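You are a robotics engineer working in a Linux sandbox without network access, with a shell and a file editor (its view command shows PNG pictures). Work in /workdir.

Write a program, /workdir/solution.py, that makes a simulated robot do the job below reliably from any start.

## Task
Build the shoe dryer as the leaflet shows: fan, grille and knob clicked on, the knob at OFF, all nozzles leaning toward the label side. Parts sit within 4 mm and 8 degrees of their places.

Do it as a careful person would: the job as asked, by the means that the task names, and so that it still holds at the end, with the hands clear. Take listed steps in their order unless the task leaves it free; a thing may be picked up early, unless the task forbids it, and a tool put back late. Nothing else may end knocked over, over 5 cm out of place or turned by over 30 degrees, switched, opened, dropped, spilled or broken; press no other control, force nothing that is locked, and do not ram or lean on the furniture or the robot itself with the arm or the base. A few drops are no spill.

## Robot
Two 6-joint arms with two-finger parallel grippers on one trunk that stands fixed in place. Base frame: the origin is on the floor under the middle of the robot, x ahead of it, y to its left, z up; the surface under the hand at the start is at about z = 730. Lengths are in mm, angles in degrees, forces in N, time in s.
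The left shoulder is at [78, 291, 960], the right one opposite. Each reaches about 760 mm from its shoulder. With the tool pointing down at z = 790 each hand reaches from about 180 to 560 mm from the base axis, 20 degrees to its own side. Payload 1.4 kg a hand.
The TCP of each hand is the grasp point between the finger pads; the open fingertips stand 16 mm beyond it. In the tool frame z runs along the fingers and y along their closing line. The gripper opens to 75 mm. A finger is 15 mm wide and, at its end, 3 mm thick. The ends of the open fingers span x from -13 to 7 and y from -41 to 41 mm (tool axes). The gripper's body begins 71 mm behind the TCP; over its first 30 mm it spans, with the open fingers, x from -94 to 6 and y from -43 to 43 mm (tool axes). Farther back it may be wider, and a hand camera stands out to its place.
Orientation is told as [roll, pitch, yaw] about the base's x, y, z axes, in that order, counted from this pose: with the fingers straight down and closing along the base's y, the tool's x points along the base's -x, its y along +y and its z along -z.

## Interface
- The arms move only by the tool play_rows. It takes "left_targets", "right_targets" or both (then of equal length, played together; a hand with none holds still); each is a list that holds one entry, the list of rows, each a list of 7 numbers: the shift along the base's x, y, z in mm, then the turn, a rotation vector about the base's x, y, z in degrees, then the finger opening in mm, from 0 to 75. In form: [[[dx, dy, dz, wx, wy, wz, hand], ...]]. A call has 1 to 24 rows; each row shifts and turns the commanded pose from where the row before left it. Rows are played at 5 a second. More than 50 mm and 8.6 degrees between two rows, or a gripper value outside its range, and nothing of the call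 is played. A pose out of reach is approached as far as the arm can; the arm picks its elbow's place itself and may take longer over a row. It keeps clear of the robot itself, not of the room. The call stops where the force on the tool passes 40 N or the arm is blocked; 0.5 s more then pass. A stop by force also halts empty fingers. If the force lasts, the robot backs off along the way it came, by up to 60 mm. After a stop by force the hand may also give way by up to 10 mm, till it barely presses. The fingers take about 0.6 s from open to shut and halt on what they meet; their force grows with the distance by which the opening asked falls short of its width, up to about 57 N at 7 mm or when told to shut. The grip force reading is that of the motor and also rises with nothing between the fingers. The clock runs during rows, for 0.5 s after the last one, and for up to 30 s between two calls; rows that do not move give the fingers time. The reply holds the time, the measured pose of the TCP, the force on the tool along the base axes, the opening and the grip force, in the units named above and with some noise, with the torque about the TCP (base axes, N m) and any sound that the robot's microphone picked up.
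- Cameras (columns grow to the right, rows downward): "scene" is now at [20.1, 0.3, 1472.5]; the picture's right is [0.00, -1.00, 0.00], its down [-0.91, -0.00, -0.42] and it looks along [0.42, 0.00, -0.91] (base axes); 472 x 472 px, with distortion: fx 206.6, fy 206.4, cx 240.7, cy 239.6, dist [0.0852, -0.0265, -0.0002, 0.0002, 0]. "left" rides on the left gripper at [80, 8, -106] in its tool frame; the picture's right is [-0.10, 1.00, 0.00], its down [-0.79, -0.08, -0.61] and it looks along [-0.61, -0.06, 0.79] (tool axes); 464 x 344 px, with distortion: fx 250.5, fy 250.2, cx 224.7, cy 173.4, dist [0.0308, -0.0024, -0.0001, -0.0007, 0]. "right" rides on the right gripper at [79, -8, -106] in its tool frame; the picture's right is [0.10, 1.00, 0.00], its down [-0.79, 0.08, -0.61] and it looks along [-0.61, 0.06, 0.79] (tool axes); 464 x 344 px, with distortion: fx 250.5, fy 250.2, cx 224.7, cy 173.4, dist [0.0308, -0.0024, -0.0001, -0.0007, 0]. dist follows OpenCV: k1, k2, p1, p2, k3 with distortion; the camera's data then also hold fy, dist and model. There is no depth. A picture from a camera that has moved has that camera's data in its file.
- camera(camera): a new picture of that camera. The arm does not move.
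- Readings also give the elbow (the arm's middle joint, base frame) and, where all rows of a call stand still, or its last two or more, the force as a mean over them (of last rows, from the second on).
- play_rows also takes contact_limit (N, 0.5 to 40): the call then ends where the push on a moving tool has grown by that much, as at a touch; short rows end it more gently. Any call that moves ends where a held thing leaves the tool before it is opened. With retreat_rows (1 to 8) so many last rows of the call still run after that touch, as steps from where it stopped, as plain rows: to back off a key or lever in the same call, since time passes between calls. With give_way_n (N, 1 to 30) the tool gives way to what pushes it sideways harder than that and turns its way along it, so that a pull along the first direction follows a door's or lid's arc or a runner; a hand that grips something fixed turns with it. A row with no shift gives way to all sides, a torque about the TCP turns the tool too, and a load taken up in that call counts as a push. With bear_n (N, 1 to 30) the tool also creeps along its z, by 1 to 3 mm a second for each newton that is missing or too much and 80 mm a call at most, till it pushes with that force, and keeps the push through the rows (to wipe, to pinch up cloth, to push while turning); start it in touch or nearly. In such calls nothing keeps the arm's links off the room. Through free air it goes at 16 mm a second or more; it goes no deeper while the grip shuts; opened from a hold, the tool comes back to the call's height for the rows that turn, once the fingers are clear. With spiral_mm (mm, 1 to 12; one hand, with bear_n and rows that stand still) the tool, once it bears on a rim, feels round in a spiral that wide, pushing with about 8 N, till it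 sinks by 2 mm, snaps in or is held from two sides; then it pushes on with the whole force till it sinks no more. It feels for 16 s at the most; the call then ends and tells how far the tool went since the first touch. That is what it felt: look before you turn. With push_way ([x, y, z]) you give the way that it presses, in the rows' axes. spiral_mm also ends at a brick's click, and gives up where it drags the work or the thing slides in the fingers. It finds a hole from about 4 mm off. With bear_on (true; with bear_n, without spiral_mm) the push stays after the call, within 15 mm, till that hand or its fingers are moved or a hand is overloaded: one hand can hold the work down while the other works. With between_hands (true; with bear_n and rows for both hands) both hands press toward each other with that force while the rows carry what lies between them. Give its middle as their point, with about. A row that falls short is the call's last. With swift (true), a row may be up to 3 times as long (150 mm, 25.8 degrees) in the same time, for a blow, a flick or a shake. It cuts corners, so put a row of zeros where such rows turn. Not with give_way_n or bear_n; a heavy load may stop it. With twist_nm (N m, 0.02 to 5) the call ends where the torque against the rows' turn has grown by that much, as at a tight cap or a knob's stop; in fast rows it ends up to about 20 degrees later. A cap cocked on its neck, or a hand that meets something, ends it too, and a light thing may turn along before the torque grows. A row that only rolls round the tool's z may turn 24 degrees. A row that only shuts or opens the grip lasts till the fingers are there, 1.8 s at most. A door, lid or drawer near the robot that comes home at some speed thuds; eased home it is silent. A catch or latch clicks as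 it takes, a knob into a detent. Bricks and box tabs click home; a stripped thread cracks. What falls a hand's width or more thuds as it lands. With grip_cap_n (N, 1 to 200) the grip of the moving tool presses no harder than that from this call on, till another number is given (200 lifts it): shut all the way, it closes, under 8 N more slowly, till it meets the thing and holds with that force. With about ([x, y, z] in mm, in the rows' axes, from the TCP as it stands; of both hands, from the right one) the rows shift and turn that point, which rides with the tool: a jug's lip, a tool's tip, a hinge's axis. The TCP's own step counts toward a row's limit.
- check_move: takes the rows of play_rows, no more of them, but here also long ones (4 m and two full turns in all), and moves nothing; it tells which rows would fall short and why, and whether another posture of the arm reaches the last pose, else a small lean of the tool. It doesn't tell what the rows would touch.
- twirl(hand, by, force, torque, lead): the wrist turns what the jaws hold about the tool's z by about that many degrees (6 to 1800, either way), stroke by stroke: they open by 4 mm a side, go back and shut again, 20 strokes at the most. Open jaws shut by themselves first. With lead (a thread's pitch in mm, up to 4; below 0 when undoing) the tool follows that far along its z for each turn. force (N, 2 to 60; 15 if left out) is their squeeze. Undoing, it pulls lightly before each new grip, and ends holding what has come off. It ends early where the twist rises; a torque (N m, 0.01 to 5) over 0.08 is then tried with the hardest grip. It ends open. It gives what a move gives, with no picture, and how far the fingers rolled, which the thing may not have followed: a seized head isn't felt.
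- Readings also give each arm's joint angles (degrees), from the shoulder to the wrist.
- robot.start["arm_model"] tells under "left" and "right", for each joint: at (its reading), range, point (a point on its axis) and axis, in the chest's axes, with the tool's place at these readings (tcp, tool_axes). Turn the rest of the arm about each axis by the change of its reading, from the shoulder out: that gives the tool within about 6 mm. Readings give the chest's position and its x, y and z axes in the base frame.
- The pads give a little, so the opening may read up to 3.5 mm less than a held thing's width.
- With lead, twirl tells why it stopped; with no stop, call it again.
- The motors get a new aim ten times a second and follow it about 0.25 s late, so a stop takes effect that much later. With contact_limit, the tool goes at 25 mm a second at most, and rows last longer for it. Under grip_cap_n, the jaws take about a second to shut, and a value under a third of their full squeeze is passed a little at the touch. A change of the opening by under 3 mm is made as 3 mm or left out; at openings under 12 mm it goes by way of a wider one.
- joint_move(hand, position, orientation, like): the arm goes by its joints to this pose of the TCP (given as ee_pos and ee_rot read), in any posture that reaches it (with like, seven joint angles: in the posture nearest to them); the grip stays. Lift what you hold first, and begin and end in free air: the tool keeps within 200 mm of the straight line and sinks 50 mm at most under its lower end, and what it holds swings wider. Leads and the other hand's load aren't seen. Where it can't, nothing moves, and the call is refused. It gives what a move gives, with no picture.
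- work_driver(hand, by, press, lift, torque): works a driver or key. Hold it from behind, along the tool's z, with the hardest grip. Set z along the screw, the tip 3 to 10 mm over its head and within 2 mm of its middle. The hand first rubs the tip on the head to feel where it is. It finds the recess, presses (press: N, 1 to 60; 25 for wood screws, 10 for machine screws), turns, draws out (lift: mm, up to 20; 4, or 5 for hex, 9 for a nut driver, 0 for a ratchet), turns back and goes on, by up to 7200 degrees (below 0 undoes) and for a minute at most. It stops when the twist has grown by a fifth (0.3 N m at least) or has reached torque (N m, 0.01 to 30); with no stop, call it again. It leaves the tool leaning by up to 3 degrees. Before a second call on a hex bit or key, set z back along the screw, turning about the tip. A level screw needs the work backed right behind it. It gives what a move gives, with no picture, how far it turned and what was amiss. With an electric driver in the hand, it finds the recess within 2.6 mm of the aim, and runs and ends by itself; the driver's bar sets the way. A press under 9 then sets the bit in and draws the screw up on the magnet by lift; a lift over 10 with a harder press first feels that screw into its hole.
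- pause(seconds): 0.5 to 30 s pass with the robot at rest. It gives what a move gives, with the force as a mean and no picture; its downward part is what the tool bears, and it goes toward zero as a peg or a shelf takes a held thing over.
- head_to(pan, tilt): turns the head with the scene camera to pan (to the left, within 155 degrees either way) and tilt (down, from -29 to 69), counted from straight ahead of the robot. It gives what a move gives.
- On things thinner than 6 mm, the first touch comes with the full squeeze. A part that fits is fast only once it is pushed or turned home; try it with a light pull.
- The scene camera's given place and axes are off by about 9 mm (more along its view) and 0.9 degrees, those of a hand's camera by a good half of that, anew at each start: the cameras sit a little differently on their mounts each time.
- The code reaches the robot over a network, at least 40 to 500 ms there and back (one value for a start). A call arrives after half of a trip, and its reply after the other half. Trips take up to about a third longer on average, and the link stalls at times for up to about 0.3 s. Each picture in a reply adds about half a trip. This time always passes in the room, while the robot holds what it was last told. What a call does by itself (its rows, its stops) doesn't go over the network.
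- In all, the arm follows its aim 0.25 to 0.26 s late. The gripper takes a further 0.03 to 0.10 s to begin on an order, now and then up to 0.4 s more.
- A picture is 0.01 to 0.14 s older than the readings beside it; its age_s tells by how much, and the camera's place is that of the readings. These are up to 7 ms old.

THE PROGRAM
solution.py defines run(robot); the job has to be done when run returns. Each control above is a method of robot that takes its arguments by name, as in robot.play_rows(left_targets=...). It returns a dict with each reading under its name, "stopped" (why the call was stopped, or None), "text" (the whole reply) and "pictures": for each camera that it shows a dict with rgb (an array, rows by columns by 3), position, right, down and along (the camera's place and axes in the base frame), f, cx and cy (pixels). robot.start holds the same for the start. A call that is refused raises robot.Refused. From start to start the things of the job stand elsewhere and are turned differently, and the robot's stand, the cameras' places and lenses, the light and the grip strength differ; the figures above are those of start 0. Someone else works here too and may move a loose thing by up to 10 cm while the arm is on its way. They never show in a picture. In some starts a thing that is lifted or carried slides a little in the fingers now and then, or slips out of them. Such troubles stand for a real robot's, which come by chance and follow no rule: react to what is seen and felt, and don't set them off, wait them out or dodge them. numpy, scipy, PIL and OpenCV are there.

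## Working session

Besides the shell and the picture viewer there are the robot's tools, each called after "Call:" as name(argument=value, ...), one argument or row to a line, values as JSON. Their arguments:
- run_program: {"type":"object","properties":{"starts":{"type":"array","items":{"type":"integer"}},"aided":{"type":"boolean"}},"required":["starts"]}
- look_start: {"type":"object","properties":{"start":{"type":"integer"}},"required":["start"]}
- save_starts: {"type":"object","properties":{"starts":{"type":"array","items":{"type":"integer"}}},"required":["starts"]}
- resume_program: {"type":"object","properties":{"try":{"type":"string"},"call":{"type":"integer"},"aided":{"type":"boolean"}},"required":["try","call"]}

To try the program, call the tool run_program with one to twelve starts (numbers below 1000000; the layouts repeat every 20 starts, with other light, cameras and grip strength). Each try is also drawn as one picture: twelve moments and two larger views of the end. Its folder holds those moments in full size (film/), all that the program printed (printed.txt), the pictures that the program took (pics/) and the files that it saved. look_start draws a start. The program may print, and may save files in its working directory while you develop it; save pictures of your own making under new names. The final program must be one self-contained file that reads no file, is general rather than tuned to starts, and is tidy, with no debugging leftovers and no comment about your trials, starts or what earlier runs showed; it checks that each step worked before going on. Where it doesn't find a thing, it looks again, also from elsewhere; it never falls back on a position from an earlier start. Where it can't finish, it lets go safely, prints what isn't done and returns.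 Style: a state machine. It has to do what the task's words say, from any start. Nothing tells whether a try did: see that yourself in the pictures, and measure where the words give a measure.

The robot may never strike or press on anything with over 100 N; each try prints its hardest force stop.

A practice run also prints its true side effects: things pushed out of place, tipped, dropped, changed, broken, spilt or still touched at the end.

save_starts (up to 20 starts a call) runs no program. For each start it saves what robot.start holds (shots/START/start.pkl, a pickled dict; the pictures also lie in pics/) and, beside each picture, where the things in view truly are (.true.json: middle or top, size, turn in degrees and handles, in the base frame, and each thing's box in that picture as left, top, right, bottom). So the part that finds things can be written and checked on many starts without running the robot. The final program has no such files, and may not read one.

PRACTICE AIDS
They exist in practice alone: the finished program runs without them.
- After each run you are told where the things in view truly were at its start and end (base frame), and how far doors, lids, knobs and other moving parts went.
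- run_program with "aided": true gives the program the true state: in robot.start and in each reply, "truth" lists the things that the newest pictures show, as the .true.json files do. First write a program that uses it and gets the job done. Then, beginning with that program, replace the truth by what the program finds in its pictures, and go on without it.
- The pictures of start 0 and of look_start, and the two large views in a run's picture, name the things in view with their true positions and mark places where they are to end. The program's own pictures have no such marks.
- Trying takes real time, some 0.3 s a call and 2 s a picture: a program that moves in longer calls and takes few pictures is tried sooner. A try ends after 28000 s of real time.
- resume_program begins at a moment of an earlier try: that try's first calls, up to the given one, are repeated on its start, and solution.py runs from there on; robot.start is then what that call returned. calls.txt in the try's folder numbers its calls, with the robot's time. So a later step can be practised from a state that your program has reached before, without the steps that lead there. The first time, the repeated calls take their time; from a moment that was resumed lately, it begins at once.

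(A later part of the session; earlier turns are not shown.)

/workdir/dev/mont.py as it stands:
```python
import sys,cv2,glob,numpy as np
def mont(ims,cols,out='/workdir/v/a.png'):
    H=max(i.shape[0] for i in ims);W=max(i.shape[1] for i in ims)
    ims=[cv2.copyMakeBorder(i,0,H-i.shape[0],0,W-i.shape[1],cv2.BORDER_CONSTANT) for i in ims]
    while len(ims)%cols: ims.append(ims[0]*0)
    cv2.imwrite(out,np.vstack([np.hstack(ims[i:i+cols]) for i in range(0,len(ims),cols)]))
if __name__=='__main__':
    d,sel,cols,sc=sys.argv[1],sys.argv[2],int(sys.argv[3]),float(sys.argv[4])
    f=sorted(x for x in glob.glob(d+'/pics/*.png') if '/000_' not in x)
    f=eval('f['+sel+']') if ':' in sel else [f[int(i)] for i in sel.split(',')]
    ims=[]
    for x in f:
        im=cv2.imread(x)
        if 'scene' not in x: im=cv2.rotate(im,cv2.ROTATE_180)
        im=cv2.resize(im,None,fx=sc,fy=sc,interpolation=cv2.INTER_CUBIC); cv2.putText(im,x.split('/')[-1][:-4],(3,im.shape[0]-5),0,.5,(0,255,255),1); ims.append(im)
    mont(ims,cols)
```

```bash
cd /workdir; cat src/f_parts.py src/g_world.py
```

```text
# ---------------------------------------------------------------- the parts
# A part's frame lies in the middle of its underside, with z up as when it is fitted.

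PICK_GAP = 18.0
NARROW_GAP = 10.0
RELEASE_GAP = 6.0
FULL_SQUEEZE = 200.0
SPINS = pose(rz(np.arange(0, 360, 15)))


class Grips(collections.namedtuple("Grips", "tools widths gaps squeezes costs")):
    """Tool poses in a part's frame, each with the part's width, how much wider the fingers open, their force and a cost."""

    def only(self, which):
        return Grips(*(column[which] for column in self))

    def joined(self, *others):
        return Grips(*map(np.concatenate, zip(self, *others)))


def grip_family(centre, pad, width, headings, leans, cost=0.0):
    """Grips that put a point between the pads on a centre, as rows for Grips.

    At heading 0 the fingers close along the part's y; the lean turns the tool about that line.
    """
    return [(pose(rz(turn) @ ry(-lean) @ TOOL_DOWN, centre) @ pose(p=-np.array(pad)), width, PICK_GAP, FULL_SQUEEZE,
             cost + (lean / 60) ** 2) for turn in headings for lean in leans]


def thinned(points, gap):
    """Indices of a subset of the points that leaves none farther than gap from it."""
    chosen, apart = [0], norm(points - points[0])
    while apart.max() > gap:
        chosen.append(apart.argmax())
        apart = np.minimum(apart, norm(points - points[chosen[-1]]))
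    return np.array(chosen)


class Kind:
    """A sort of part: its looks, its solid shape, the poses that look alike, and how to grip it.

    Waists are oval sections, as y, z, the two half axes and the tilt, that can be gripped from any side.
    """

    def __init__(self, name, mesh, stacks, twins, waists, grips, squeeze=FULL_SQUEEZE, marked=False):
        self.name, self.colour, self.meshes, self.squeeze, self.waists = name, mesh.colour, [mesh], squeeze, np.array(waists)
        self.twins = self.alike = twins
        self.hulls = [Hull(np.vstack(rings)) for rings in stacks]
        self.verts = np.vstack([hull.verts for hull in self.hulls])
        self.centre, self.radius, self.height = mesh.centre, mesh.radius, self.verts[:, 2].max()
        cells = box(*(np.arange(low - 9, high + 10, 2) for low, high in zip(self.verts.min(0), self.verts.max(0))))
        depth = self.distance(cells)
        self.mass_centre = cells[depth < 0].mean(0)
        skin, halo = cells[(depth < -1) & (depth > -3)], cells[(depth > 5) & (depth < 8)]
        self.skin, self.halo = skin[thinned(skin, self.radius / 6)], halo[thinned(halo, 2 + self.radius / 5)]
        self.corners = self.verts[thinned(self.verts, 2.5)]
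        self.rests = self._rests()
        if marked:
            grips, self.twins = [(twin @ tool, *rest) for twin in twins for tool, *rest in grips], twins[:1]
        self.grips = self.usable(Grips(*map(np.array, zip(*grips))))

    def distance(self, points):
        return np.min([hull.distance(points) for hull in self.hulls], 0)

    def usable(self, grips):
        """The grips in which the part is clear of the open gripper, and touches only the pads of the closed one."""
        for share, margin in ((1, 1.5), (0, -2.5)):
            spheres = gripper_spheres(grips.widths + share * grips.gaps)
            gaps = [(self.distance(move(T, s[:, :3])) - s[:, 3]).min() for T, s in zip(grips.tools, spheres)]
            grips = grips.only(np.array(gaps) > margin)
        return grips._replace(squeezes=np.minimum(grips.squeezes, self.squeeze))

    def grips_at(self, T):
        """The usual grips; for a lying part also those across its waists with level fingers."""
        if abs(T[2, 2]) > 0.85 or len(self.twins) >= len(SPINS):
            return self.grips
        turn = heading(T[2, :2])
        turns = [turn, turn + 180] if len(self.twins) == 1 else [turn]
        level = [grip for y, z, a, b, tilt in self.waists if tilt < 20
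                 for grip in grip_family((0, y, z), (-1, 0, 8), 2 * norm(rz(turn)[:2, 1] * (a, b)), turns, range(-120, 121, 10), 2.0)]
        return self.grips.joined(self.usable(Grips(*map(np.array, zip(*level)))))

    def spare_grips(self, count=90000):
        """Grips across the waists from all ways, with the fingers barely open, down to a hold by their very tips.

        An oval gripped askew wants to turn, and one that bulges beyond the fingertips wants to pop out.
        """
        rng = np.random.default_rng(0)
        y, z, a, b, tilt = rng.choice(self.waists, count).T
        ways, depths = unit(rng.normal(size=(count, 3))), rng.uniform(7, 16 + b / 4)
        closing = unit(np.cross(ways, UP)) * rng.choice([-1, 1], (count, 1))
        tools = pose(np.stack([np.cross(closing, ways), closing, ways], -1), -ways * depths[:, None])
        half = norm(closing[:, :2] * np.c_[a, b])
        askew = (a * a - b * b) * abs(closing[:, 0] * closing[:, 1]) / half
        wedge = sum(np.maximum(depths + 2.5 + way * askew - 16, 0) for way in (1, -1)) * half ** 3 / (a * b) ** 2
        grips = Grips(rng.choice(self.twins, count) @ pose(rx(tilt), np.c_[0 * y, y, z]) @ tools, 2 * half, np.full(count, NARROW_GAP),
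                      np.where(wedge > 0.1, 20, FULL_SQUEEZE), 2.5 + 14 * wedge + 10 * askew / half + tilt / 25)
        return grips.only((wedge < 0.85) & (askew < 0.3 * half))

    def _rests(self):
        """Poses in which the part stays put on level ground at z = 0, with its mass over the origin."""
        faces = ConvexHull(self.verts - self.mass_centre).equations
        downs = [-UP]
        for face in faces[np.argsort(-faces[:, 3])]:
            lowest = (faces[faces[:, :3] @ face[:3] > 0.94, 3] < face[3] + 0.01).all()
            if lowest and (self.twins[:, :3, :3] @ face[:3] @ np.transpose(downs)).max() < 0.85:
                downs.append(unit(face[:3] * (abs(face[:3]) > 0.09)))
        turns = np.array([turn_onto(down, -UP) for down in downs])
        rests = pose(turns, -turns @ self.mass_centre)
        return shifted(rests, -move(rests, self.verts)[..., 2].min(1)[:, None] * UP)

    def rests_like(self, up):
        """The rests; those of a round part rolled so that a given side of it is up.

        A round part that is far from upright gets one more: tipped so little that it falls flat.
        """
        if len(self.alike) < len(SPINS):
            return self.rests
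        tipped = pose(ry(40), (0, 0, -(self.verts @ ry(40)[2]).min()))
        rests = np.array([*self.rests, tipped] if up[2] < 0.6 else self.rests)
        return rests @ pose(rz(heading(rests[:, 2]) - heading(up)))

    def nearest_rest(self, T):
        """The pose near T in which the part would rest on level ground, and the angle to it."""
        downs = (self.rests[:, None] @ inv(self.alike))[..., 2, :3].reshape(-1, 3) @ T[:3, :3].T
        nearest = downs[downs[:, 2].argmax()]
        R = turn_onto(nearest, UP) @ T[:3, :3]
        return pose(R, move(T, self.centre) - R @ self.centre), angle_between(nearest, UP)

    def same(self, poses, T, shift, turn):
        """Which poses look like T, within a shift and a turn."""
        traces = np.einsum("...ij,nij->...n", poses[..., :3, :3], (T @ self.alike)[:, :3, :3]).max(-1)
        apart = norm(poses[..., :3, :3] @ self.centre + poses[..., :3, 3] - move(T, self.centre))
        return (apart < shift) & (traces > 1 + 2 * np.cos(np.radians(turn)))

    def nearest_twin(self, T, like):
        """Of the poses that count as T, the one turned most like another."""
        twins = T @ self.twins
        return twins[np.einsum("nij,ij->n", twins[:, :3, :3], like[:3, :3]).argmax()]

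    def spun_like(self, T, like, always=False):
        """A round part's pose, spun about its axis to be most like another; a marked part only on demand."""
        if len(self.alike if always else self.twins) < len(SPINS):
            return T
        R = T[:3, :3].T @ like[:3, :3]
        return T @ pose(rz(np.degrees(np.arctan2(R[1, 0] - R[0, 1], R[0, 0] + R[1, 1]))))


def with_flips(twins, height):
    return np.concatenate([twins, twins @ pose(rx(180), height * UP)])


def drum(radius, low, high):
    return [oval(radius, radius, z, count=24) for z in (low, high)]


def tube_kind(name, a, b, height):
    profile = [(2.35, 0), (1.8, 0), (0, 2.3), (0, height - 2.3), (1.8, height), (2.35, height), (2.35, 0)]
    mesh = Mesh("dark", loft([oval(a - inset, b - inset, z) for inset, z in profile]))
    waists = [(0, z, a, b, 0) for z in np.arange(height - 16, 38, -17)]
    grips = [grip for _, z, *_ in waists for turn, width, cost in ((0, 2 * b, 0), (90, 2 * a, 0.2))
             for grip in grip_family((0, 0, z), (-1, 0, 8), width, [turn], range(-90, 91, 10), cost)]
    return Kind(name, mesh, [[oval(a, b, 0), oval(a, b, height)]], with_flips(pose(rz([0, 180])), height), waists, grips)


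def nozzle_kind(name, spigot, sections):
    """Sections, from the shoulder to the mouth, are ovals given as y, z, the two half axes and the tilt."""
    rows = CubicSpline(np.arange(len(sections)), sections)(np.linspace(0, len(sections) - 1, 16))
    rings = [oval(spigot[0] - inset, spigot[1] - inset, z, count=28) for inset, z in ((1.85, 0), (0, 3.4), (0, SPIGOT))]
    rings += [oval(a, b, 0, count=28) @ rx(tilt).T + [0, y, z] for y, z, a, b, tilt in rows]
    grips = [grip for (y, z, a, _, _), cost in zip(rows[[2, 5, 7, 8]], (0, 0.2, 1.2, 3))
             for grip in grip_family((0, y, z), (-1, 0, 8), 2 * a, (90, 270), range(-120, 121, 10), cost)]
    y, z, _, b, _ = rows[2]
    grips += grip_family((0, y, z - 1), (0, 0, 9), 2 * b, (0, 180), range(-110, 111, 10), 1.0)
    stacks = [rings[0:3], rings[3:9], rings[8:13], rings[12:]]
    waists = np.c_[rows[:, :4], heading(np.gradient(rows[:, :2], axis=0)) - 90][2:11:2]
    ribs = np.vstack([ring[5:10] for ring in rings[8:15]])
    mesh = Mesh("orange", solid(rings), true_at=lambda points: (norm(points[:, None] - ribs) > 4.2).all(1))
    return Kind(name, mesh, stacks, np.eye(4)[None], waists, grips)


SPIGOT = 14.0
LEANS = range(-60, 71, 10)
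FAN = Kind("fan", Mesh("dark", turned([(0, 0), (18.8, 0), (18.8, 2), (18, 2.1), (18, 15), (5.9, 15), (5.9, 28.9), (0, 28.9)]),
                       true_at=lambda points: abs(points[:, 2] - 9) >= 8),
           [drum(18.8, 0, 15.5), drum(5.9, 15.5, 28.9)], SPINS, [(0, 24, 5.9, 5.9, 0), (0, 8, 18.8, 18.8, 0)],
           grip_family((0, 0, 25), (0.5, 0, 10.5), 11.8, [0], range(-60, 71, 5)))
FILTER = Kind("filter", Mesh("blue", turned([(0, 0), (21.4, 0), (22.4, 2.5), (22.4, 12.5), (21.4, 15), (0, 15)])),
              [drum(22.4, 0, 15)], with_flips(SPINS, 15), [(0, 9, 22.4, 22.4, 0)],
              grip_family((0, 0, 13.5), (0.5, 0, 11), 44.8, [0], LEANS), squeeze=8)
GRILLE = Kind("grille", Mesh("dark", turned([(0, 17), (26, 17), (26, 0), (28.6, 0), (28.6, 19), (0, 19)])),
              [drum(28.6, 0, 19)], SPINS, [(0, 11, 28.6, 28.6, 0)], grip_family((0, 0, 12), (0, 0, 9), 57, [0], LEANS))
KNOB = Kind("knob", Mesh("dark", turned([(0, 0), (13.3, 0), (13.3, 11), (12.9, 16.9), (0, 16.9)])),
            [drum(13.3, 0, 16.9)], SPINS, [(0, 10, 13.3, 13.3, 0)], grip_family((0, 0, 12), (0.5, 0, 10), 26.6, [0], LEANS), marked=True)
SHORT_TUBE = tube_kind("short tube", 17.0, 13.45, 75)
LONG_TUBE = tube_kind("long tube", 21.9, 16.9, 130)
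SMALL_NOZZLE = nozzle_kind("small nozzle", (13.3, 9.85), [
    (0, SPIGOT, 17.0, 13.5, 0), (-0.25, 25.95, 17.08, 13.45, 12.3), (-4.17, 36.35, 16.64, 11.38, 16.1),
    (-13.9, 46.73, 15.97, 9.23, 37.0), (-23.5, 54.2, 14.07, 6.63, 50.8), (-32.06, 59.92, 8.3, 2.79, 55.6)])
LARGE_NOZZLE = nozzle_kind("large nozzle", (18.3, 13.35), [
    (0, SPIGOT, 22.03, 17.03, 0), (-1.27, 30.7, 21.97, 16.27, 12.8), (-8.33, 43.96, 21.38, 13.58, 20.7),
    (-20.64, 56.49, 20.68, 11.18, 43.4), (-34.36, 67.32, 18.53, 8.48, 49.2), (-48.0, 76.91, 10.88, 3.43, 55.1)])
KINDS = (LONG_TUBE, SHORT_TUBE, GRILLE, FAN, KNOB, LARGE_NOZZLE, SMALL_NOZZLE, FILTER)


class Seat:
    """Where a part belongs, as a pose in the base's frame.

    From its depth over that pose the part is hemmed in. At each of the catches it meets a rim if it
    is off the line; below the height called inside it has found its way in.
    """

    def __init__(self, kind, place, height, depth, catches=None, under=None):
        self.kind, self.T, self.under = kind, pose(p=(*place, height)), under
        self.depth, self.catches = depth, catches or [depth]
        self.inside = max(self.catches[-1] / 2, self.catches[-1] - 5)
        self.clicks = kind in (FAN, KNOB, GRILLE)
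        self.part, self.pressed, self.setbacks = None, False, 0

    @property
    def ready(self):
        return self.under is None or self.under.part is not None


def leaflet_steps():
    """The seats, grouped into the leaflet's steps."""
    fan = Seat(FAN, WELL, 29.5, WELL_RIM - 29.5, [32.0, 13.5])
    pad = Seat(FILTER, WELL, BASE_TOP, 4.8, under=fan)
    caps = [Seat(KNOB, KNOB_SHAFT, BASE_TOP, 10), Seat(GRILLE, WELL, BASE_TOP, 15.5, [4.8], pad)]
    short, long = ([Seat(kind, place, BASE_TOP - SOCKET_DEPTH, SOCKET_DEPTH) for place in places]
                   for kind, places in ((SHORT_TUBE, SMALL_SOCKETS), (LONG_TUBE, LARGE_SOCKETS)))
    small, large = ([Seat(kind, tube.T[:2, 3], tube.T[2, 3] + tube.kind.height - SPIGOT, SPIGOT, under=tube) for tube in tubes]
                    for kind, tubes in ((SMALL_NOZZLE, short), (LARGE_NOZZLE, long)))
    return [[fan], [pad], caps, long + short, small, large]


class Part:
    """One part; its pose T is None while it is held or lost. Once fitted, it has a seat and a pose in the base's frame."""

    def __init__(self, kind):
        self.kind, self.T, self.seat, self.fitted, self.last_seen = kind, None, None, None, None

    @property
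    def centre(self):
        return move(self.T, self.kind.centre)

    def lose(self):
        if self.seat:
            self.seat.part = None
        self.last_seen, self.T, self.seat, self.fitted = self.centre, None, None, None


class Hold:
    """A part in a hand, with its pose T in the tool's frame and the pose that it had at first."""

    def __init__(self, side, part, T, width, gap):
        self.side, self.part, self.T, self.first, self.width, self.gap = side, part, T, T, width, gap

    def grip(self):
        return Grips(inv(self.T)[None], [self.width], [self.gap], [FULL_SQUEEZE], [0])

    def spheres(self):
        return np.c_[move(self.T, self.part.kind.skin), np.full(len(self.part.kind.skin), 4.0)]
# ---------------------------------------------------------------- keeping clear


class World:
    """The table, the fixtures and the parts, as obstacles."""

    REACH = 60.0

    def __init__(self, rig):
        self.rig, self.parts, self.table, self.refuted = rig, [], None, []
        self.unknown_below = TABLE_LEVEL + 150

    def solids(self, skip=()):
        """Every obstacle as (owner, pose, hull)."""
        found = [("trunk", np.eye(4), hull) for hull in (TRUNK, *SHOULDERS)]
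        for name, fixture in FIXTURES.items():
            T = self.rig.place(name)
            found += [(name, T, hull) for hull in fixture.hulls]
        found += [(part, part.T, hull) for part in self.parts if part.T is not None for hull in part.kind.hulls]
        return [solid for solid in found if solid[0] not in skip]

    def carry_fitted(self):
        """Keeps the fitted parts on the base as its estimated place changes."""
        for part in self.parts:
            if part.fitted is not None:
                part.T = self.rig.place("base") @ part.fitted

    def ground(self, points):
        """Height of what a loose part would rest on under points: the table, the board, a holder or the base."""
        on_board, on_base = (move(inv(self.rig.place(name)), points)[..., :2] for name in ("board", "base"))
        height = BOARD_TOP * (abs(on_board) < BOARD_SIZE).all(-1)
        near = (abs(on_board[..., 1] - BLOCKS[0][1]) < 25)
        for x, y, a, b in BLOCKS:
            on_block = near & (abs(on_board[..., 0] - x) < 31)
            height[on_block] = np.where(norm((on_board[on_block] - (x, y)) / (a + 5, b + 5)) < 1, BLOCK_TOP - SPIGOT, BLOCK_TOP)
        height[(abs(on_base) < (137, 82)).all(-1)] = BOARD_TOP + BASE_TOP
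        return self.rig.level + height

    def grounded(self, kind, T):
        """Poses raised or lowered till the part touches the ground."""
        corners = move(T, kind.corners)
        return shifted(T, (self.ground(corners) - corners[..., 2]).max(-1)[..., None] * UP)

    def likelihood(self, kind, T):
        """How likely a loose part is to lie so: hardly in the air, over a hole, on the fan's hub, or where it was looked for in vain."""
        holes = move(self.rig.place("base"), [hole.mean(0) for hole in HOLES])
        doubts = [0.5 * (norm((holes - move(T, kind.centre)) * LEVEL).min() < 14), 0.4 * (kind is FAN and T[2, 2] < -0.4),
                  0.2 * any(other is kind and kind.same(T, place, 8, 20) for other, place in self.refuted)]
        return ramp(abs(self.grounded(kind, T)[2, 3] - T[2, 3]), 22, 5) * np.prod(1 - np.array(doubts))

    def room(self, centres, radii, solids, floor=None):
        """For each set of spheres, the gap to the nearest obstacle; gaps over REACH are not told apart."""
        floor = self.rig.level if floor is None else floor
        gaps = np.minimum((centres[..., 2] - radii).min(-1) - floor, self.REACH)
        lows, highs = (centres - radii[:, None]).min(-2), (centres + radii[:, None]).max(-2)
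        for owner, T, hull in solids:
            corners = move(T, hull.verts)
            low, high = corners.min(0), corners.max(0)
            sets = np.flatnonzero(np.maximum(low - highs, lows - high).max(-1) < gaps)
            if len(sets):
                apart = np.maximum(low - centres[sets], centres[sets] - high).max(-1) - radii
                rows, columns = np.nonzero(apart < gaps[sets, None])
                points = move(inv(T), centres[sets[rows], columns])
                distance = hull.distance(points)
                if owner == "base":
                    distance = base_distance(points, distance)
                np.minimum.at(gaps, sets[rows], distance - radii[columns])
        return gaps

    def clearance(self, side, tools, opening, solids, load=None):
        """Gap between the obstacles and an arm at these tool poses, with a load's spheres in the tool frame."""
        spheres = gripper_spheres(opening)
        centres, radii = self.rig.links(side, self.rig.aim(side, tools, rough=True))
        centres, radii = [move(tools, spheres[..., :3]), centres[:, 3:]], [GRIPPER_BEADS[:, 3], radii[3:]]
        if load is not None:
            centres.append(move(tools, load[:, :3]))
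            radii.append(load[:, 3])
        guard = TRUNK.distance(move(tools, GUARDED)).min(-1) - 4
        return np.minimum(self.room(np.concatenate(centres, 1), np.concatenate(radii), solids), guard)

    def headroom(self, tools):
        """How far a gripper stays above the height that parts not yet found may have."""
        spheres = gripper_spheres(FULL_OPENING)
        return (move(tools, spheres[:, :3])[..., 2] - spheres[:, 3]).min(-1) - self.unknown_below

    def in_sight(self, eyes, target, solids):
        """Which eyes have a free line to the target."""
        line = target + (eyes - target)[:, None] * np.linspace(0.12, 1, 16)[:, None]
        gaps = np.full(len(eyes), np.inf)
        for _, T, hull in solids:
            gaps = np.minimum(gaps, hull.distance(move(inv(T), line)).min(-1))
        return gaps > 4


def base_distance(points, to_box):
    """Adds the well, its rim and the knob's shaft to the distance from the base's box."""
    from_well, height = norm(points[:, :2] - WELL), points[:, 2]
    rim = np.maximum(abs(from_well - 24) - 1.5, height - WELL_RIM)
    shaft = np.maximum(norm(points[:, :2] - KNOB_SHAFT) - 3, height - BASE_TOP - 11)
    return np.minimum(np.minimum(rim, shaft), np.maximum(to_box, 22.8 - from_well))


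def joint_path(corners):
    """Postures along straight lines in joint space, close enough for clearance tests."""
    path = [corners[0][None]]
    for a, b in zip(corners, corners[1:]):
        count = int(norm((b - a) * [9, 9, 8, 4.5, 3.5, 2.2]) / 16) + 2
        path.append(np.linspace(a, b, count)[1:])
    return np.vstack(path)


def plan_path(world, side, start, goal, opening, solids, load, rng):
    """A joint path that keeps well clear of everything, except near its two ends."""
    ends = np.array([start, goal])
    end_tools = world.rig.tool(side, ends)

    def gaps(tools):
        return np.array([world.clearance(side, tools, opening, solids, load), world.headroom(tools)])

    end_gaps = gaps(end_tools).T[..., None]

    def is_clear(path, margin):
        for stride in (4, 1):
            away = [norm((path[::stride] - end) * [7, 7, 6, 4, 3, 2]) for end in ends]
            needed = np.minimum(*(gap - 1 + 0.2 * far for gap, far in zip(end_gaps, away)))
            if (gaps(world.rig.tool(side, path[::stride])) < np.minimum(needed, margin)).any():
                return False
        return True

    def raised(i, count):
        inward = unit((arm_root(side) - end_tools[i, :3, 3]) * [1, 1, 0])
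        shift = (rng.uniform(10, 190, (count, 1)) * UP + rng.uniform(-10, 130, (count, 1)) * inward
                 + rng.normal(0, 15, (count, 3)) - rng.uniform(0, 50, (count, 1)) * end_tools[i, :3, 2])
        return np.clip(world.rig.aim(side, shifted(end_tools[i], shift)), JOINT_LOW + 4, JOINT_HIGH - 4)

    for margins in ((22, 12), (16, 9), (12, 6), (9, 4)):
        firsts, lasts = raised(0, 60), raised(1, 60)
        routes = [[start, goal]] + [[start, a, b, goal] for a, b in zip(firsts, lasts)]
        routes += [[start, a + share * (b - a), goal] for a, b, share in zip(firsts, lasts, rng.uniform(0, 1, 40))]
        for margin, path in itertools.product(margins, sorted(map(joint_path, routes), key=len)):
            if is_clear(path, margin):
                return path
    return None
```

```bash
cd /workdir; cat src/j_plan.py src/i_find.py
```

```text
# ---------------------------------------------------------------- choosing grips

BACK_OFF = pose(p=(0, 0, -38))
LIFT = 25.0
Leg = collections.namedtuple("Leg", "side grip width gap squeeze source target final cost")


def free_spots(world, solids, count):
    """Places on the board, well apart, that have the most room and lie at a handy distance."""
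    spots = move(world.rig.place("board"), box(np.arange(-370, 371, 20), np.arange(-120, 121, 20), [BOARD_TOP]))
    standing = [solid for solid in solids if solid[2] is not FIXTURES["board"].hulls[0]]
    merit, chosen = world.room(spots[:, None] + 9 * UP, np.zeros(1), standing, floor=0) - abs(spots[:, 0] - 340) / 8, []
    while len(chosen) < count:
        chosen.append(spots[merit.argmax()])
        merit[norm(spots - chosen[-1]) < 75] -= 100
    return np.array(chosen)


class Route:
    """The cheapest chain of grips that takes a part to its goal, resting it on the board between them.

    Place 0 is where the part lies, place 1 its goal. A chain ends there, or at a fixed cost where
    the part is let fall flat. A hold replaces the first grip. Clearances are tested only for the
    grips that the cheapest chain would use.
    """

    REGRIP = 7.0

    def __init__(self, world, part, goal, depth, hold=None, shunned=(), spare=False):
        self.world, self.kind, self.depth, self.hold = world, part.kind, depth, hold
        self.solids = world.solids([part])
        self.places = np.array([goal if hold else part.T, goal])
        self.place_costs, self.ends = np.array([np.inf, 0]), np.array([False, True])
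        grips = part.kind.grips_at(self.places[0])
        grips = grips.joined(*(self._spare_grips(T) for T in self.places[bool(hold):] if spare), *([hold.grip()] if hold else []))
        self.grips, self.widths, self.gaps, self.squeezes, self.grip_costs = grips
        self.handles = self.kind.twins[:, None] @ self.grips
        self.costs = np.stack([self._reach_costs(T, True) for T in self.places])
        self.costs[1] += self._sight_costs()
        for side, tool in shunned:
            step = step_between(self.places[:, None, None] @ self.handles, tool)
            self.costs[:, :, list(SIDE).index(side)] += 4 * np.exp(-(norm(step * [1, 1, 1, 0.7, 0.7, 0.7]) / 20) ** 2)
        self.tested = np.zeros(self.costs.shape, bool)
        self.leg = self._search()
        if self.leg is None or self.leg.cost > self.REGRIP + 2:
            self._add_resting_places()
            self.leg = self._search()

    def _spare_grips(self, place):
        """Some of the part's spare grips that an arm can take freely at a place."""
        spare, found = self.kind.spare_grips(), []
        spare = spare.only(move(place @ spare.tools, GUARDED[:8] * (1, 0.7, 1))[..., 2].min(1) > self.world.rig.level)
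        for side in SIDE:
            tools = place @ spare.tools
            grips = spare.only(np.flatnonzero((self.world.rig.reach(side, tools)[1] > 3) & (tools[:, 2, 2] < 0.1))[:1500])
            if len(grips.tools):
                gaps = np.min([self.world.clearance(side, place @ grips.tools @ shift, grips.widths + grips.gaps, self.solids) - needed
                               for shift, needed in ((np.eye(4), 0.5), (BACK_OFF, 6))], 0)
                grips = self.kind.usable(grips.only(np.flatnonzero(gaps > 0)[:200]))
                found.append(grips.only(np.argsort(grips.costs + np.arange(len(grips.costs)) / 30)[:60]))
        return spare.only(slice(0)).joined(*found)

    def _reach_costs(self, place, allowed):
        """By twin, arm and grip: how awkward the arm's posture is at a place."""
        costs = np.full((len(self.handles), 2, len(self.grips)), np.inf)
        tools = place @ self.handles
        allowed = allowed & (tools[..., 2, 2] < 0.1)
        for arm, side in enumerate(SIDE):
            q, room = self.world.rig.reach(side, tools[allowed])
            awkward = (np.maximum(14 - room, 0) / 9) ** 2 + (q[:, 4] / 70) ** 2 + (q[:, 5] / 130) ** 2
            costs[:, arm][allowed] = np.where(room > 3, awkward, np.inf)
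        return costs

    def _sight_costs(self):
        """By arm and grip: how badly the hand's camera sees the part's underside meet its seat."""
        cameras = np.array([self.grips @ self.world.rig.mount[side] for side in SIDE])
        ray = move(inv(cameras), [[0, 0, -8.0]])[..., 0, :]
        off_axis, steep = angle_between(ray, UP), angle_between(cameras[..., :3, 3], UP)
        return 3 * ramp(off_axis, 22, 36) + 3 * ramp(steep, 30, 10) + 3 * ramp(steep, 65, 88)

    def _add_resting_places(self):
        world, kind, board = self.world, self.kind, self.world.rig.place("board")
        standing = [solid for solid in self.solids if solid[2] is not FIXTURES["board"].hulls[0]]
        chosen = free_spots(world, self.solids, 12)
        places, costs, place_costs, ends = [self.places], [self.costs], [self.place_costs], [self.ends]
        spheres = gripper_spheres(self.widths + self.gaps)
        for number, rest in enumerate(kind.rests_like(-self.hold.T[2] if self.hold else self.places[0, 2])):
            lowest = [(move(rest @ handles, spheres[..., :3])[..., 2] - spheres[..., 3]).min(-1) for handles in self.handles]
            spins = len(kind.twins) > 4 and abs(rest[2, 2]) > 0.99
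            tries = (pose(p=chosen)[:, None] @ SPINS[:1 if spins else None] @ rest).reshape(-1, 4, 4)
            skin = move(tries, kind.skin)
            gaps = world.room(skin, np.zeros(len(kind.skin)), standing, floor=0)
            fits = (gaps > 18) & (abs(move(inv(board), skin)[..., :2]) < BOARD_SIZE - 8).all((1, 2))
            places.append(tries[fits])
            costs += [self._reach_costs(T, np.array(lowest) > 2)[None] for T in tries[fits]]
            place_costs.append(self.REGRIP + 3 * (number > 0) + 6 * (number > 2) + 2 * ramp(gaps[fits], 50, 18))
            ends.append(np.full(fits.sum(), number == len(kind.rests)))
        self.places, self.costs, self.place_costs, self.ends = map(np.concatenate, (places, costs, place_costs, ends))
        self.tested = np.concatenate([self.tested, np.zeros(self.costs[2:].shape, bool)])

    def _test(self, place, through):
        """Adds the cost of tight clearance to the untested grips at a place that look best."""
        ranked = np.where(self.tested[place], np.inf, self.costs[place] + through)
        best = np.argsort(ranked, None)[:24]
        twins, arms, grips = np.unravel_index(best[np.isfinite(ranked.flat[best])], ranked.shape)
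        lift, openings = (self.depth + LIFT, self.widths + RELEASE_GAP) if place == 1 else (LIFT, self.widths + self.gaps)
        for arm, side in enumerate(SIDE):
            twin, grip = twins[arms == arm], grips[arms == arm]
            if len(grip):
                tools = self.places[place] @ self.handles[twin, grip]
                tools = np.concatenate([tools, tools @ BACK_OFF, shifted(tools, lift * UP)])
                _, room = self.world.rig.reach(side, tools)
                gaps = self.world.clearance(side, tools, np.tile(openings[grip], 3), self.solids).reshape(3, -1)
                room = room.reshape(3, -1).min(0)
                held = bool(self.hold) & (grip == len(self.grips) - 1)
                free = (room > 1) & (gaps.min(0) > np.where(held, -2, 0.5)) & (gaps[1] > 6)
                eyes = (tools[len(grip):2 * len(grip)] @ self.world.rig.mount[side])[:, :3, 3]
                top = move(self.places[place], self.kind.centre) + (8 + self.depth * (place == 1)) * UP
                tight = 2.2 * ramp(gaps.min(0), 9, 0) ** 2 + 3 * ramp(room, 10, 1) + 3 * ~self.world.in_sight(eyes, top, self.solids)
                self.costs[place, twin, arm, grip] += np.where(free, tight, np.inf)
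                self.tested[place, twin, arm, grip] = True

    def _chain(self, via):
        """The cheapest chain as (place, arm, grip, next place) with its cost, and what each hold costs from there."""
        to_go = np.where(self.ends, self.place_costs, np.inf)
        for _ in range(4):
            holding = (via + to_go[:, None, None]).min(0)
            picking = via + self.grip_costs + holding
            to_go = self.place_costs + np.where(self.ends, 0, picking.min((1, 2)))
        if self.hold:
            arm = list(SIDE).index(self.hold.side)
            picking[0] = np.inf
            picking[0, arm, -1] = holding[arm, -1]
        chain, place, cost = [], 0, picking[0].min()
        while not self.ends[place] and np.isfinite(cost) and len(chain) < 6:
            arm, grip = np.unravel_index(picking[place].argmin(), picking[place].shape)
            chain.append((place, arm, grip, (via[:, arm, grip] + to_go).argmin()))
            place = chain[-1][3]
        return chain, cost, holding

    def _search(self):
        via = self.costs.min(1)
        for _ in range(400):
            chain, cost, holding = self._chain(via)
            if not chain:
                return None
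            stops = [(place, self.costs[place, :, arm, grip].argmin(), arm, grip)
                     for source, arm, grip, target in chain for place in (source, target)]
            untested = [stop for stop in stops[bool(self.hold):] if not self.tested[stop]]
            if not untested:
                (source, first, arm, grip), (target, second, _, _) = stops[:2]
                self.chain = [(list(SIDE)[a], np.round(self.places[p][:3, 3]).tolist(), round(float(angle_between(-(self.places[p] @ self.handles[t, g])[:3, 2], UP)))) for p, t, a, g in stops]  # DEV
                return Leg(list(SIDE)[arm], self.grips[grip], self.widths[grip], self.gaps[grip], self.squeezes[grip],
                           self.places[source] @ self.kind.twins[first], self.places[target] @ self.kind.twins[second], target == 1, cost)
            for place, _, arm, grip in untested:
                through = np.minimum(holding, cost) + self.grip_costs
                through[arm, grip] = -100
                self._test(place, through)
                via[place] = self.costs[place].min(0)
        return None


def next_leg(*task):
    """The first leg of the cheapest route, with spare grips where the usual ones do badly."""
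    routes = [Route(*task)]
    if routes[0].leg is None or routes[0].leg.cost > 2 * Route.REGRIP + 2:
        routes.append(Route(*task, spare=True))
    CHAINS[:] = [(round(float(route.leg.cost), 1), route.chain) if route.leg else None for route in routes]  # DEV
    return min((route.leg for route in routes if route.leg), key=lambda leg: leg.cost, default=None)


CHAINS = []  # DEV
# ---------------------------------------------------------------- finding parts

LINE_CONTRAST = 0.3
KNOB_LINE = box(np.linspace(-1.05, 1.05, 4), np.linspace(1.35, 12.35, 17), [0])


def behind_base(rig, eye, points):
    """Which points the base hides from an eye."""
    back = inv(rig.place("base"))
    eye, rays = move(back, eye), move(back, points) - move(back, eye)
    crossings = (np.array([(-139, -84, 0), (139, 84, BASE_TOP - 1)]) - eye)[:, None] / np.where(abs(rays) < 1e-6, 1e-6, rays)
    return np.maximum(crossings.min(0).max(-1), 0) < np.minimum(crossings.max(0).min(-1), 1)


def coverage(picture, kind, T, screens):
    """How many points of a part a picture could show, and the share of them that has its colour."""
    points = move(inv(picture.T) @ T, kind.skin)
    uv = picture.pixel(points)
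    shown = picture.sees(uv) & (points[:, 2] > 20)
    for mesh, place in screens:
        back = inv(place)
        shown[shown] = ~mesh.hides(back[:3, 3], move(back, points[shown]))
    return shown.mean(), picture.sample(picture.tones[kind.colour], uv[None])[0][shown].sum() / max(shown.sum(), 1)


def line_turn(picture, T):
    """Fits a blurred white bar to a knob's top; returns how far that bar is turned from the knob's y axis."""
    v, u = np.nonzero(picture.cover(inv(picture.T) @ T, [oval(11, 11, KNOB.height)]) > picture.blind)
    pixels, light = np.c_[u, v], picture.bright[v, u]

    def misfit(guess):
        x, y, turn, blur = guess
        spots = picture.project(move(T @ pose(rz(turn), (x, y, KNOB.height)), KNOB_LINE))
        model = np.c_[np.exp(-0.5 * (norm(pixels[:, None] - spots) / blur) ** 2).sum(1), np.ones(len(light))]
        return np.r_[(model @ np.linalg.lstsq(model, light, rcond=None)[0] - light) / 0.05, x, y, turn / 10]

    return least_squares(misfit, [0, 0, 0, 1.2], loss="soft_l1", x_scale=[1, 1, 5, 0.5]).x[2] if len(light) > 120 else 0.0


def with_line(T, pictures):
    """A knob's pose turned so that its y axis lies along the white line on its top, and that line's contrast."""
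    turns, excess, weights = np.arange(-180, 180, 2), 0.0, 0.0
    rays = move(T, np.linspace((0, 3.5, KNOB.height), (0, 10, KNOB.height), 9) @ rz(-turns))
    for picture in pictures:
        eye, uv = move(inv(T), picture.T[:3, 3]) - KNOB.height * UP, picture.project(rays)
        shown = picture.sees(uv)
        if angle_between(eye, UP) < 74 and shown.mean() > 0.7:
            light, weight = picture.sample(picture.bright, uv), eye[2] / norm(eye) ** 3
            excess = excess + weight * ((light - np.median(light)) * shown).mean(1) / (np.median(light) + 0.1)
            weights += weight
    contrast = np.max(excess) / weights if weights else 0.0
    if contrast < LINE_CONTRAST:
        return T, contrast
    peak = np.maximum(excess - excess.max() / 2, 0) * (abs((turns - turns[excess.argmax()] + 180) % 360 - 180) < 40)
    T = T @ pose(rz(heading(peak @ rz(turns)[:, :2, 0])))
    turn = line_turn(min(pictures, key=lambda picture: norm(picture.T[:3, 3] - T[:3, 3])), T)
    print('    line', round(contrast, 2), heading(peak @ rz(turns)[:, :2, 0]).round(1), round(turn, 1), file=LOG)  # DEV
    return T @ pose(rz(turn)), contrast


class Search:
    """Finds loose parts in calibrated pictures: votes of their colour in space propose poses, edges decide."""

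    CELL = 5.0
    LOW = np.array([160.0, -660.0, TABLE_LEVEL - 3])
    SHAPE = (132, 264, 31)
    COLOURS = ("dark", "orange", "blue")

    def __init__(self, eyes, pictures):
        self.eyes, self.world, self.rng, self.pictures = eyes, eyes.world, eyes.rng, pictures
        cells = self.LOW + self.CELL * np.indices(self.SHAPE).reshape(3, -1).T
        self.cells = cells[(cells[:, 2] > self.world.ground(cells) - 3) & (self.world.table.distance(cells) < 10)]
        hits, misses = np.zeros((len(self.cells), 3)), np.zeros(len(self.cells))
        for picture in sorted(pictures, key=lambda picture: picture.camera != "scene"):
            shown, tones, plain = self._tones(picture)
            hits[shown] += tones * np.where(plain[:, None], 1, (0.15, 0.7, 0.7))
            misses[shown] += 1 - tones.max(1)
            alive = misses < 2.8
            self.cells, hits, misses = self.cells[alive], hits[alive], misses[alive]
        self.index = tuple(np.round((self.cells - self.LOW) / self.CELL).astype(int).T)
        self.low = abs(self.cells[:, 2] - self.world.ground(self.cells) - 10) < 2.6
        self.votes = np.zeros((3, *self.SHAPE), np.float32)
        self.votes[(slice(None), *self.index)] = hits.T / (hits.max(1) + 2.5 * misses + 0.3)
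        for _, T, hull in self.world.solids(["board", "base"]):
            self._clear(T, hull)

    def _tones(self, picture):
        """The cells that a picture shows, their tones there, and whether the ground behind them is plain."""
        rig, back = self.world.rig, inv(picture.T)
        known = [move(part.T, hull.verts) for part in self.world.parts if part.T is not None for hull in part.kind.hulls]
        points = move(back, self.cells)
        shown = np.flatnonzero((points[:, 2] > 40) & (abs(points[:, :2]).max(1) < 1.3 * points[:, 2]))
        uv = picture.pixel(points[shown])
        inside = picture.sees(uv)
        shown, (u, v) = shown[inside], np.round(uv[inside]).astype(int).T
        free = (picture.cover(back, known)[v, u] == 0) & ~behind_base(rig, picture.T[:3, 3], self.cells[shown])
        shown, u, v = shown[free], u[free], v[free]
        base = back @ rig.place("base")
        busy = picture.cover(base, [FIXTURES["base"].hulls[0].verts], 2) > picture.cover(base, [rounded(135, 80, 20, BASE_TOP)])
        busy |= (picture.cover(base, HOLES) | picture.cover(back @ rig.place("leaflet"), [LEAFLET_CORNERS.reshape(-1, 3)])) > 0
        plain = ~busy[v, u] & (self.world.table.distance(picture.on_level(np.c_[u, v], rig.level) + UP) < -4)
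        return shown, np.dstack([picture.tones[colour] for colour in self.COLOURS])[v, u], plain

    def _clear(self, T, hull):
        corners = move(T, hull.verts)
        near = np.flatnonzero(((self.cells > corners.min(0) - 5) & (self.cells < corners.max(0) + 5)).all(1))
        near = near[hull.distance(move(inv(T), self.cells[near])) < 4]
        self.votes[(slice(None), *(index[near] for index in self.index))] = 0

    def _scores(self, kind, poses, count=None):
        volume = self.votes[self.COLOURS.index(kind.colour)]
        places = (np.moveaxis((move(poses, points[:count]) - self.LOW) / self.CELL, -1, 0) for points in (kind.skin, kind.halo))
        skin, halo = (ndimage.map_coordinates(volume, at, order=1, mode="nearest") for at in places)
        return skin.mean(-1) - 0.9 * halo.mean(-1)

    def _refine(self, kind, T):
        """The best pose on the ground near T, tilted only where that pays."""
        best = np.zeros((1, 6))
        for scale in (1, 0.7, 0.45, 0.25):
            tilting = self.rng.random((200, 1)) < 0.4
            noise = self.rng.normal(size=(200, 6)) * scale * np.where(tilting, (4, 4, 0, 14, 14, 8), (5, 5, 0, 0, 0, 14))
            steps = np.vstack([best, best[self.rng.integers(len(best), size=200)] + noise])
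            poses = self.world.grounded(kind, stepped(T @ pose(p=kind.centre), steps) @ pose(p=-kind.centre))
            scores = self._scores(kind, poses) - 0.03 * np.tanh(norm(steps[:, 3:5]) / 6)
            order = np.argsort(-scores)
            best = steps[order[:8]]
        return scores[order[0]], poses[order[0]]

    def spots(self, colour, gap, count):
        """Places just over the ground where a colour has more votes than all around, the clearest first."""
        volume = self.votes[self.COLOURS.index(colour)]
        contrast = ndimage.uniform_filter(volume, (3, 3, 1)) - ndimage.uniform_filter(volume, (19, 19, 1))
        contrast = contrast[self.index] * self.low
        spots, found = self.cells[contrast > 0.25][np.argsort(-contrast[contrast > 0.25])], []
        while len(spots) and len(found) < count:
            found.append(spots[0])
            spots = spots[norm(spots - spots[0]) > gap]
        return np.reshape(found, (-1, 3))

    def proposals(self, kind):
        """For place after place, the likeliest first, the poses that a part may have there."""
        spots = self.spots(kind.colour, 6, 400)
        spots[:, 2] = self.world.ground(spots)
        spins = [SPINS[:1 if len(kind.alike) > 4 and abs(rest[2, 2]) > 0.99 else None] @ rest for rest in kind.rests]
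        poses = (pose(p=spots)[:, None] @ np.concatenate(spins)).reshape(-1, 4, 4)
        scores, centres = self._scores(kind, poses, 28), move(poses, [kind.centre])[:, 0]
        while len(poses) and scores.max() > 0.2:
            near = norm(centres - centres[scores.argmax()]) < 12 + kind.radius / 2
            local = self.world.grounded(kind, poses[near])
            merits, found = self._scores(kind, local), []
            for wanted in [*np.unique(np.round(local[:, 2, :3], 2), axis=0), None, None]:
                choice = merits if wanted is None else np.where(norm(local[:, 2, :3] - wanted) < 0.1, merits, -9)
                if choice.max() > -9:
                    T = local[choice.argmax()]
                    found.append(self._refine(kind, T))
                    merits[kind.same(local, T, 99, 50)] = -9
            found.sort(key=lambda entry: -entry[0])
            yield [T for i, (score, T) in enumerate(found)
                   if score > max(found[0][0] - 0.2, 0.2) and not any(kind.same(U, T, 6, 15) for _, U in found[:i])]
            poses, scores, centres = poses[~near], scores[~near], centres[~near]

    def _shaken(self, kind, best):
        """Tries to better a middling fit, given as quality and pose, from poses turned about the part's middle."""
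        tilt, spin = np.degrees(9 / np.array([kind.radius, abs(kind.verts[:, 0]).max()]))
        for step in self.rng.normal(size=(30, 6)) * (1, 1, 1, tilt, tilt, spin):
            if not 0.3 < best[0] < 0.85:
                break
            start = best[1] @ pose(rotm(step[3:]), kind.centre + step[:3]) @ pose(p=-kind.centre)
            other = self.eyes.fit_loose(kind, start, self.pictures)
            best = other if other[0] > best[0] + 0.02 else best
        return best

    def locate(self, part, enough):
        """Gives a part the best pose that the pictures bear out, if that fits well enough."""
        kind, results = part.kind, [(0, None)]
        for poses in itertools.islice(self.proposals(kind), 4):
            fits = [self.eyes.fit_loose(kind, T, self.pictures) for T in poses]
            results.append(self._shaken(kind, max([(0, None), *fits], key=lambda fit: fit[0])))
            if results[-1][0] > 0.7:
                break
        quality, T = max(results, key=lambda fit: fit[0])
        print('   ', kind.name, [round(float(r[0]), 2) for r in results[1:]], None if T is None else move(T, kind.centre).round(), file=LOG)  # DEV
        if quality > enough:
            self.settle(part, T)

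    def settle(self, part, T):
        """Gives a part its pose, and takes its votes out of the search."""
        part.T = T
        for hull in part.kind.hulls:
            self._clear(T, hull)
```

```bash
cd /workdir; cat dev/hp.py; cat src/z_dev.py; grep -n "TRUNK\|SHOULDERS\|GUARDED" src/*.py | head -20; grep -n "refit grille" runs/042_start36/log.txt
```

```text
from lib import *
import lib,json,glob,sys
from mont import mont
def files(run):
    fs=sorted(glob.glob(f'/workdir/runs/{run}/pics/*.png'),key=lambda f:int(f.split('/')[-1].split('_')[0]))
    calls=[int(l.split()[0]) for l in open(f'/workdir/runs/{run}/calls.txt') if 'camera' in l]
    return dict(zip(calls,fs[len(fs)-len(calls):]))
def pic(job,run,call,opening=75):
    f=files(run)[call];side=f[:-4].split('_')[-1];d=json.load(open(f[:-4]+'.json'));d['rgb']=cv2.imread(f)[...,::-1];p=Picture(side,d)
    p.postures={s:a.joints for s,a in job.arms.items() if s!=side};p.opening=opening
    if side in SIDE: p.joints=inverse(side,p.told@inv(job.rig.told_mount[side]))
    job.eyes.prepare(p);return p
def draw(p,items,crop=None,sc=2):
    im=(255*(p.raw[...,::-1]/255.)**.7).astype(np.uint8);im=cv2.resize(im,None,fx=sc,fy=sc,interpolation=cv2.INTER_CUBIC)
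    for meshes,T,col in items:
        M=Match(p,meshes,T,2,spacing=3)
        for u in (p.pixel(move(T,M.points))+.5)*sc-.5: cv2.circle(im,(int(round(u[0])),int(round(u[1]))),1,col,-1)
    if p.camera!='scene': im=cv2.rotate(im,cv2.ROTATE_180)
    return im if crop is None else im[crop[1]*sc:crop[3]*sc,crop[0]*sc:crop[2]*sc]
# DEV{
SHOTS = []


def show(picture, items, label):
    sc = 2
    im = (255 * (picture.raw[..., ::-1] / 255.) ** .7).astype(np.uint8)
    im = cv2.resize(im, None, fx=sc, fy=sc, interpolation=cv2.INTER_CUBIC)
    for meshes, T in items:
        M = Match(picture, meshes, T, 2, [(m, U) for ms, U in items if ms is not meshes for m in ms[:1]], spacing=4)
        uv = (picture.pixel(move(T, M.points)) + .5) * sc - .5
        for u, o in zip(uv, (abs(M.miss(T)) < 1) & (M.weight > .15)):
            cv2.circle(im, (int(round(u[0])), int(round(u[1]))), 1, (0, 255, 0) if o else (0, 0, 255), -1)
    if picture.camera != 'scene':
        im = cv2.rotate(im, cv2.ROTATE_180)
    label = '%03d %s' % (len(SHOTS), label)
    cv2.putText(im, label, (4, 24), 0, .9, (0, 255, 255), 2)
    print('    shot', label, file=LOG)
    if ROBOT: cv2.imwrite('dbg_%03d.jpg' % len(SHOTS), im)
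    SHOTS.append(label)


import copyreg, pickle, re, os, time
np.set_printoptions(precision=2, suppress=True, linewidth=200)


def kind_named(name):
    return next(k for k in globals().values() if isinstance(k, Kind) and k.name == name)


copyreg.pickle(Kind, lambda k: (kind_named, (k.name,)))


class Counted:
    def __init__(self, robot, calls=0):
        self.robot, self.calls, self.start, self.Refused = robot, calls, robot.start, robot.Refused

    def __getattr__(self, name):
        if name.startswith('__') or name == 'robot':

        def call(**kw):
            self.calls += 1
            self.last = getattr(self.robot, name)(**kw)
            return self.last
        return call

    def __reduce__(self):
        return the_robot, (self.calls,)


ROBOT = []


def the_robot(calls):
    if ROBOT:
        ROBOT[0].calls = calls
        return ROBOT[0]


class Log:
    def write(self, text):
        if ROBOT:
            with open('log.txt', 'a') as f:
                f.write(text)


LOG = Log()
_print = print


def print(*a, file=None):
    _print(*a, file=LOG)
    if file is None:
        _print(*a)


def strip(pictures):
    out = [copy.copy(p) for p in pictures]
    for p in out:
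        p.image = p.tones = p.bright = None
    return out


def revive(pictures, white):
    for p in pictures:
        p.image = cv2.GaussianBlur(p.raw.astype(np.float32), (0, 0), .7)
        p.shade(white[p.camera])
    return pictures


def save(obj, name):
    import sys
    module = sys.modules.setdefault(__name__, type(sys)(__name__))
    module.__dict__.update({k: v for k, v in globals().items() if not k.startswith('__')})
    pickle.dump(obj, open(name, 'wb'))


def note(job):
    robot = ROBOT[0]
    print(robot.calls, job.state.name, max(a.reply['time_s'] for a in job.arms.values()), file=LOG)
    if job.state.name in ('FIND', 'CHOOSE', 'INSERT', 'PUT_DOWN', 'INSPECT'):
        twin = copy.copy(job)
        twin.refused, twin.pictures = None, strip(job.pictures)
        for a in job.arms.values():
            a.reply = {k: v for k, v in a.reply.items() if k != 'pictures'}
        save(twin, 'state%d.pkl' % robot.calls)


def dump(job, pictures):
    save((job.world, job.eyes.white, strip(pictures)), 'find%d.pkl' % ROBOT[0].calls)


class Unpickler(pickle.Unpickler):
    def find_class(self, module, name):
        return globals()[name] if name in globals() and not module.startswith(('numpy', 'scipy', 'builtins')) else super().find_class(module, name)


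def load(name):
    return Unpickler(open(name, 'rb')).load()


def resumed(robot):
    ROBOT[:] = [robot]
    name, *more = open('/workdir/dev/resume.txt').read().split() or ['']
    script = open('/workdir/dev/experiment.txt').read().strip()
    if script and robot.start['time_s'] == 0:
        job = Job(robot)
        while job.state is not State.CHOOSE:
            note(job)
            job.state = getattr(job, job.state.name.lower())()
        exec(open('/workdir/dev/' + script).read(), dict(globals(), job=job))
        return True
    if name and robot.start['time_s'] > 0:
        job = load('/workdir/runs/' + name)
        job.refused = robot.Refused
        revive(job.pictures, job.eyes.white)
        if more:
            exec(open('/workdir/dev/' + more[0]).read(), dict(globals(), job=job))
        else:
            job.run()
        return True
# DEV}
Part.seat, World.refuted = None, []  # DEV
src/c_fixtures.py:65:TRUNK = Hull(box((-90, 162), (-437, 437), (788, 862)))
src/c_fixtures.py:66:SHOULDERS = [Hull(np.vstack([oval(62, 62, z, *arm_root(side)[:2], count=12) for z in (860, 990)])) for side in SIDE]
src/c_fixtures.py:68:GUARDED = np.vstack([box((10, -95), (-64, 64), (-70, -52)), box((7, -7), (-41, 41), [16])])
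src/g_world.py:15:        found = [("trunk", np.eye(4), hull) for hull in (TRUNK, *SHOULDERS)]
src/g_world.py:78:        guard = TRUNK.distance(move(tools, GUARDED)).min(-1) - 4
src/i_eyes.py:23:        edges = [np.linspace(a, b, 40) for a, b in itertools.combinations(TRUNK.verts, 2)]
src/j_plan.py:52:        spare = spare.only(move(place @ spare.tools, GUARDED[:8] * (1, 0.7, 1))[..., 2].min(1) > self.world.rig.level)
233:    refit grille True 94 0.93 [-1.2 -0.1  0.2 -1.4  1.3 -0.7] 0.12
241:    refit grille False 0 0.0 [0. 0. 0. 0. 0. 0.] 0.0
257:    refit grille False 0 0.0 [0. 0. 0. 0. 0. 0.] 0.0
268:    refit grille True 91 0.97 [-0.3  0.9  0.1 -0.7 -0.6 -0.2] 0.01
279:    refit grille False 0 0.0 [0. 0. 0. 0. 0. 0.] 0.0
366:    refit grille True 92 0.91 [-1.7 -0.6  0.  -0.3  0.2 -0.1] 0.02
373:    refit grille False 0 0.0 [0. 0. 0. 0. 0. 0.] 0.0
389:    refit grille True 90 0.84 [-0.3 -0.4 -0.1 -0.2  0.2  0.4] -0.05
400:    refit grille False 42 0.92 [ 0.1  0.4 -0.1  0.  -0.  -0.2] -0.06
416:    refit grille True 90 0.96 [ 0.   0.6  0.3  0.8  0.1 -0.4] 0.1
424:    refit grille False 0 0.0 [0. 0. 0. 0. 0. 0.] 0.0
440:    refit grille False 0 0.0 [0. 0. 0. 0. 0. 0.] 0.0
451:    refit grille True 86 0.88 [-1.3 -0.2 -0.  -1.1  0.7 -0.7] 0.03
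461:    refit grille True 107 0.96 [-0.1  0.   0.   0.2 -0.1  0.1] 0.03
513:    refit grille True 87 0.85 [ 0.9  1.   0.2 -0.6  0.1 -0.1] 0.06
```

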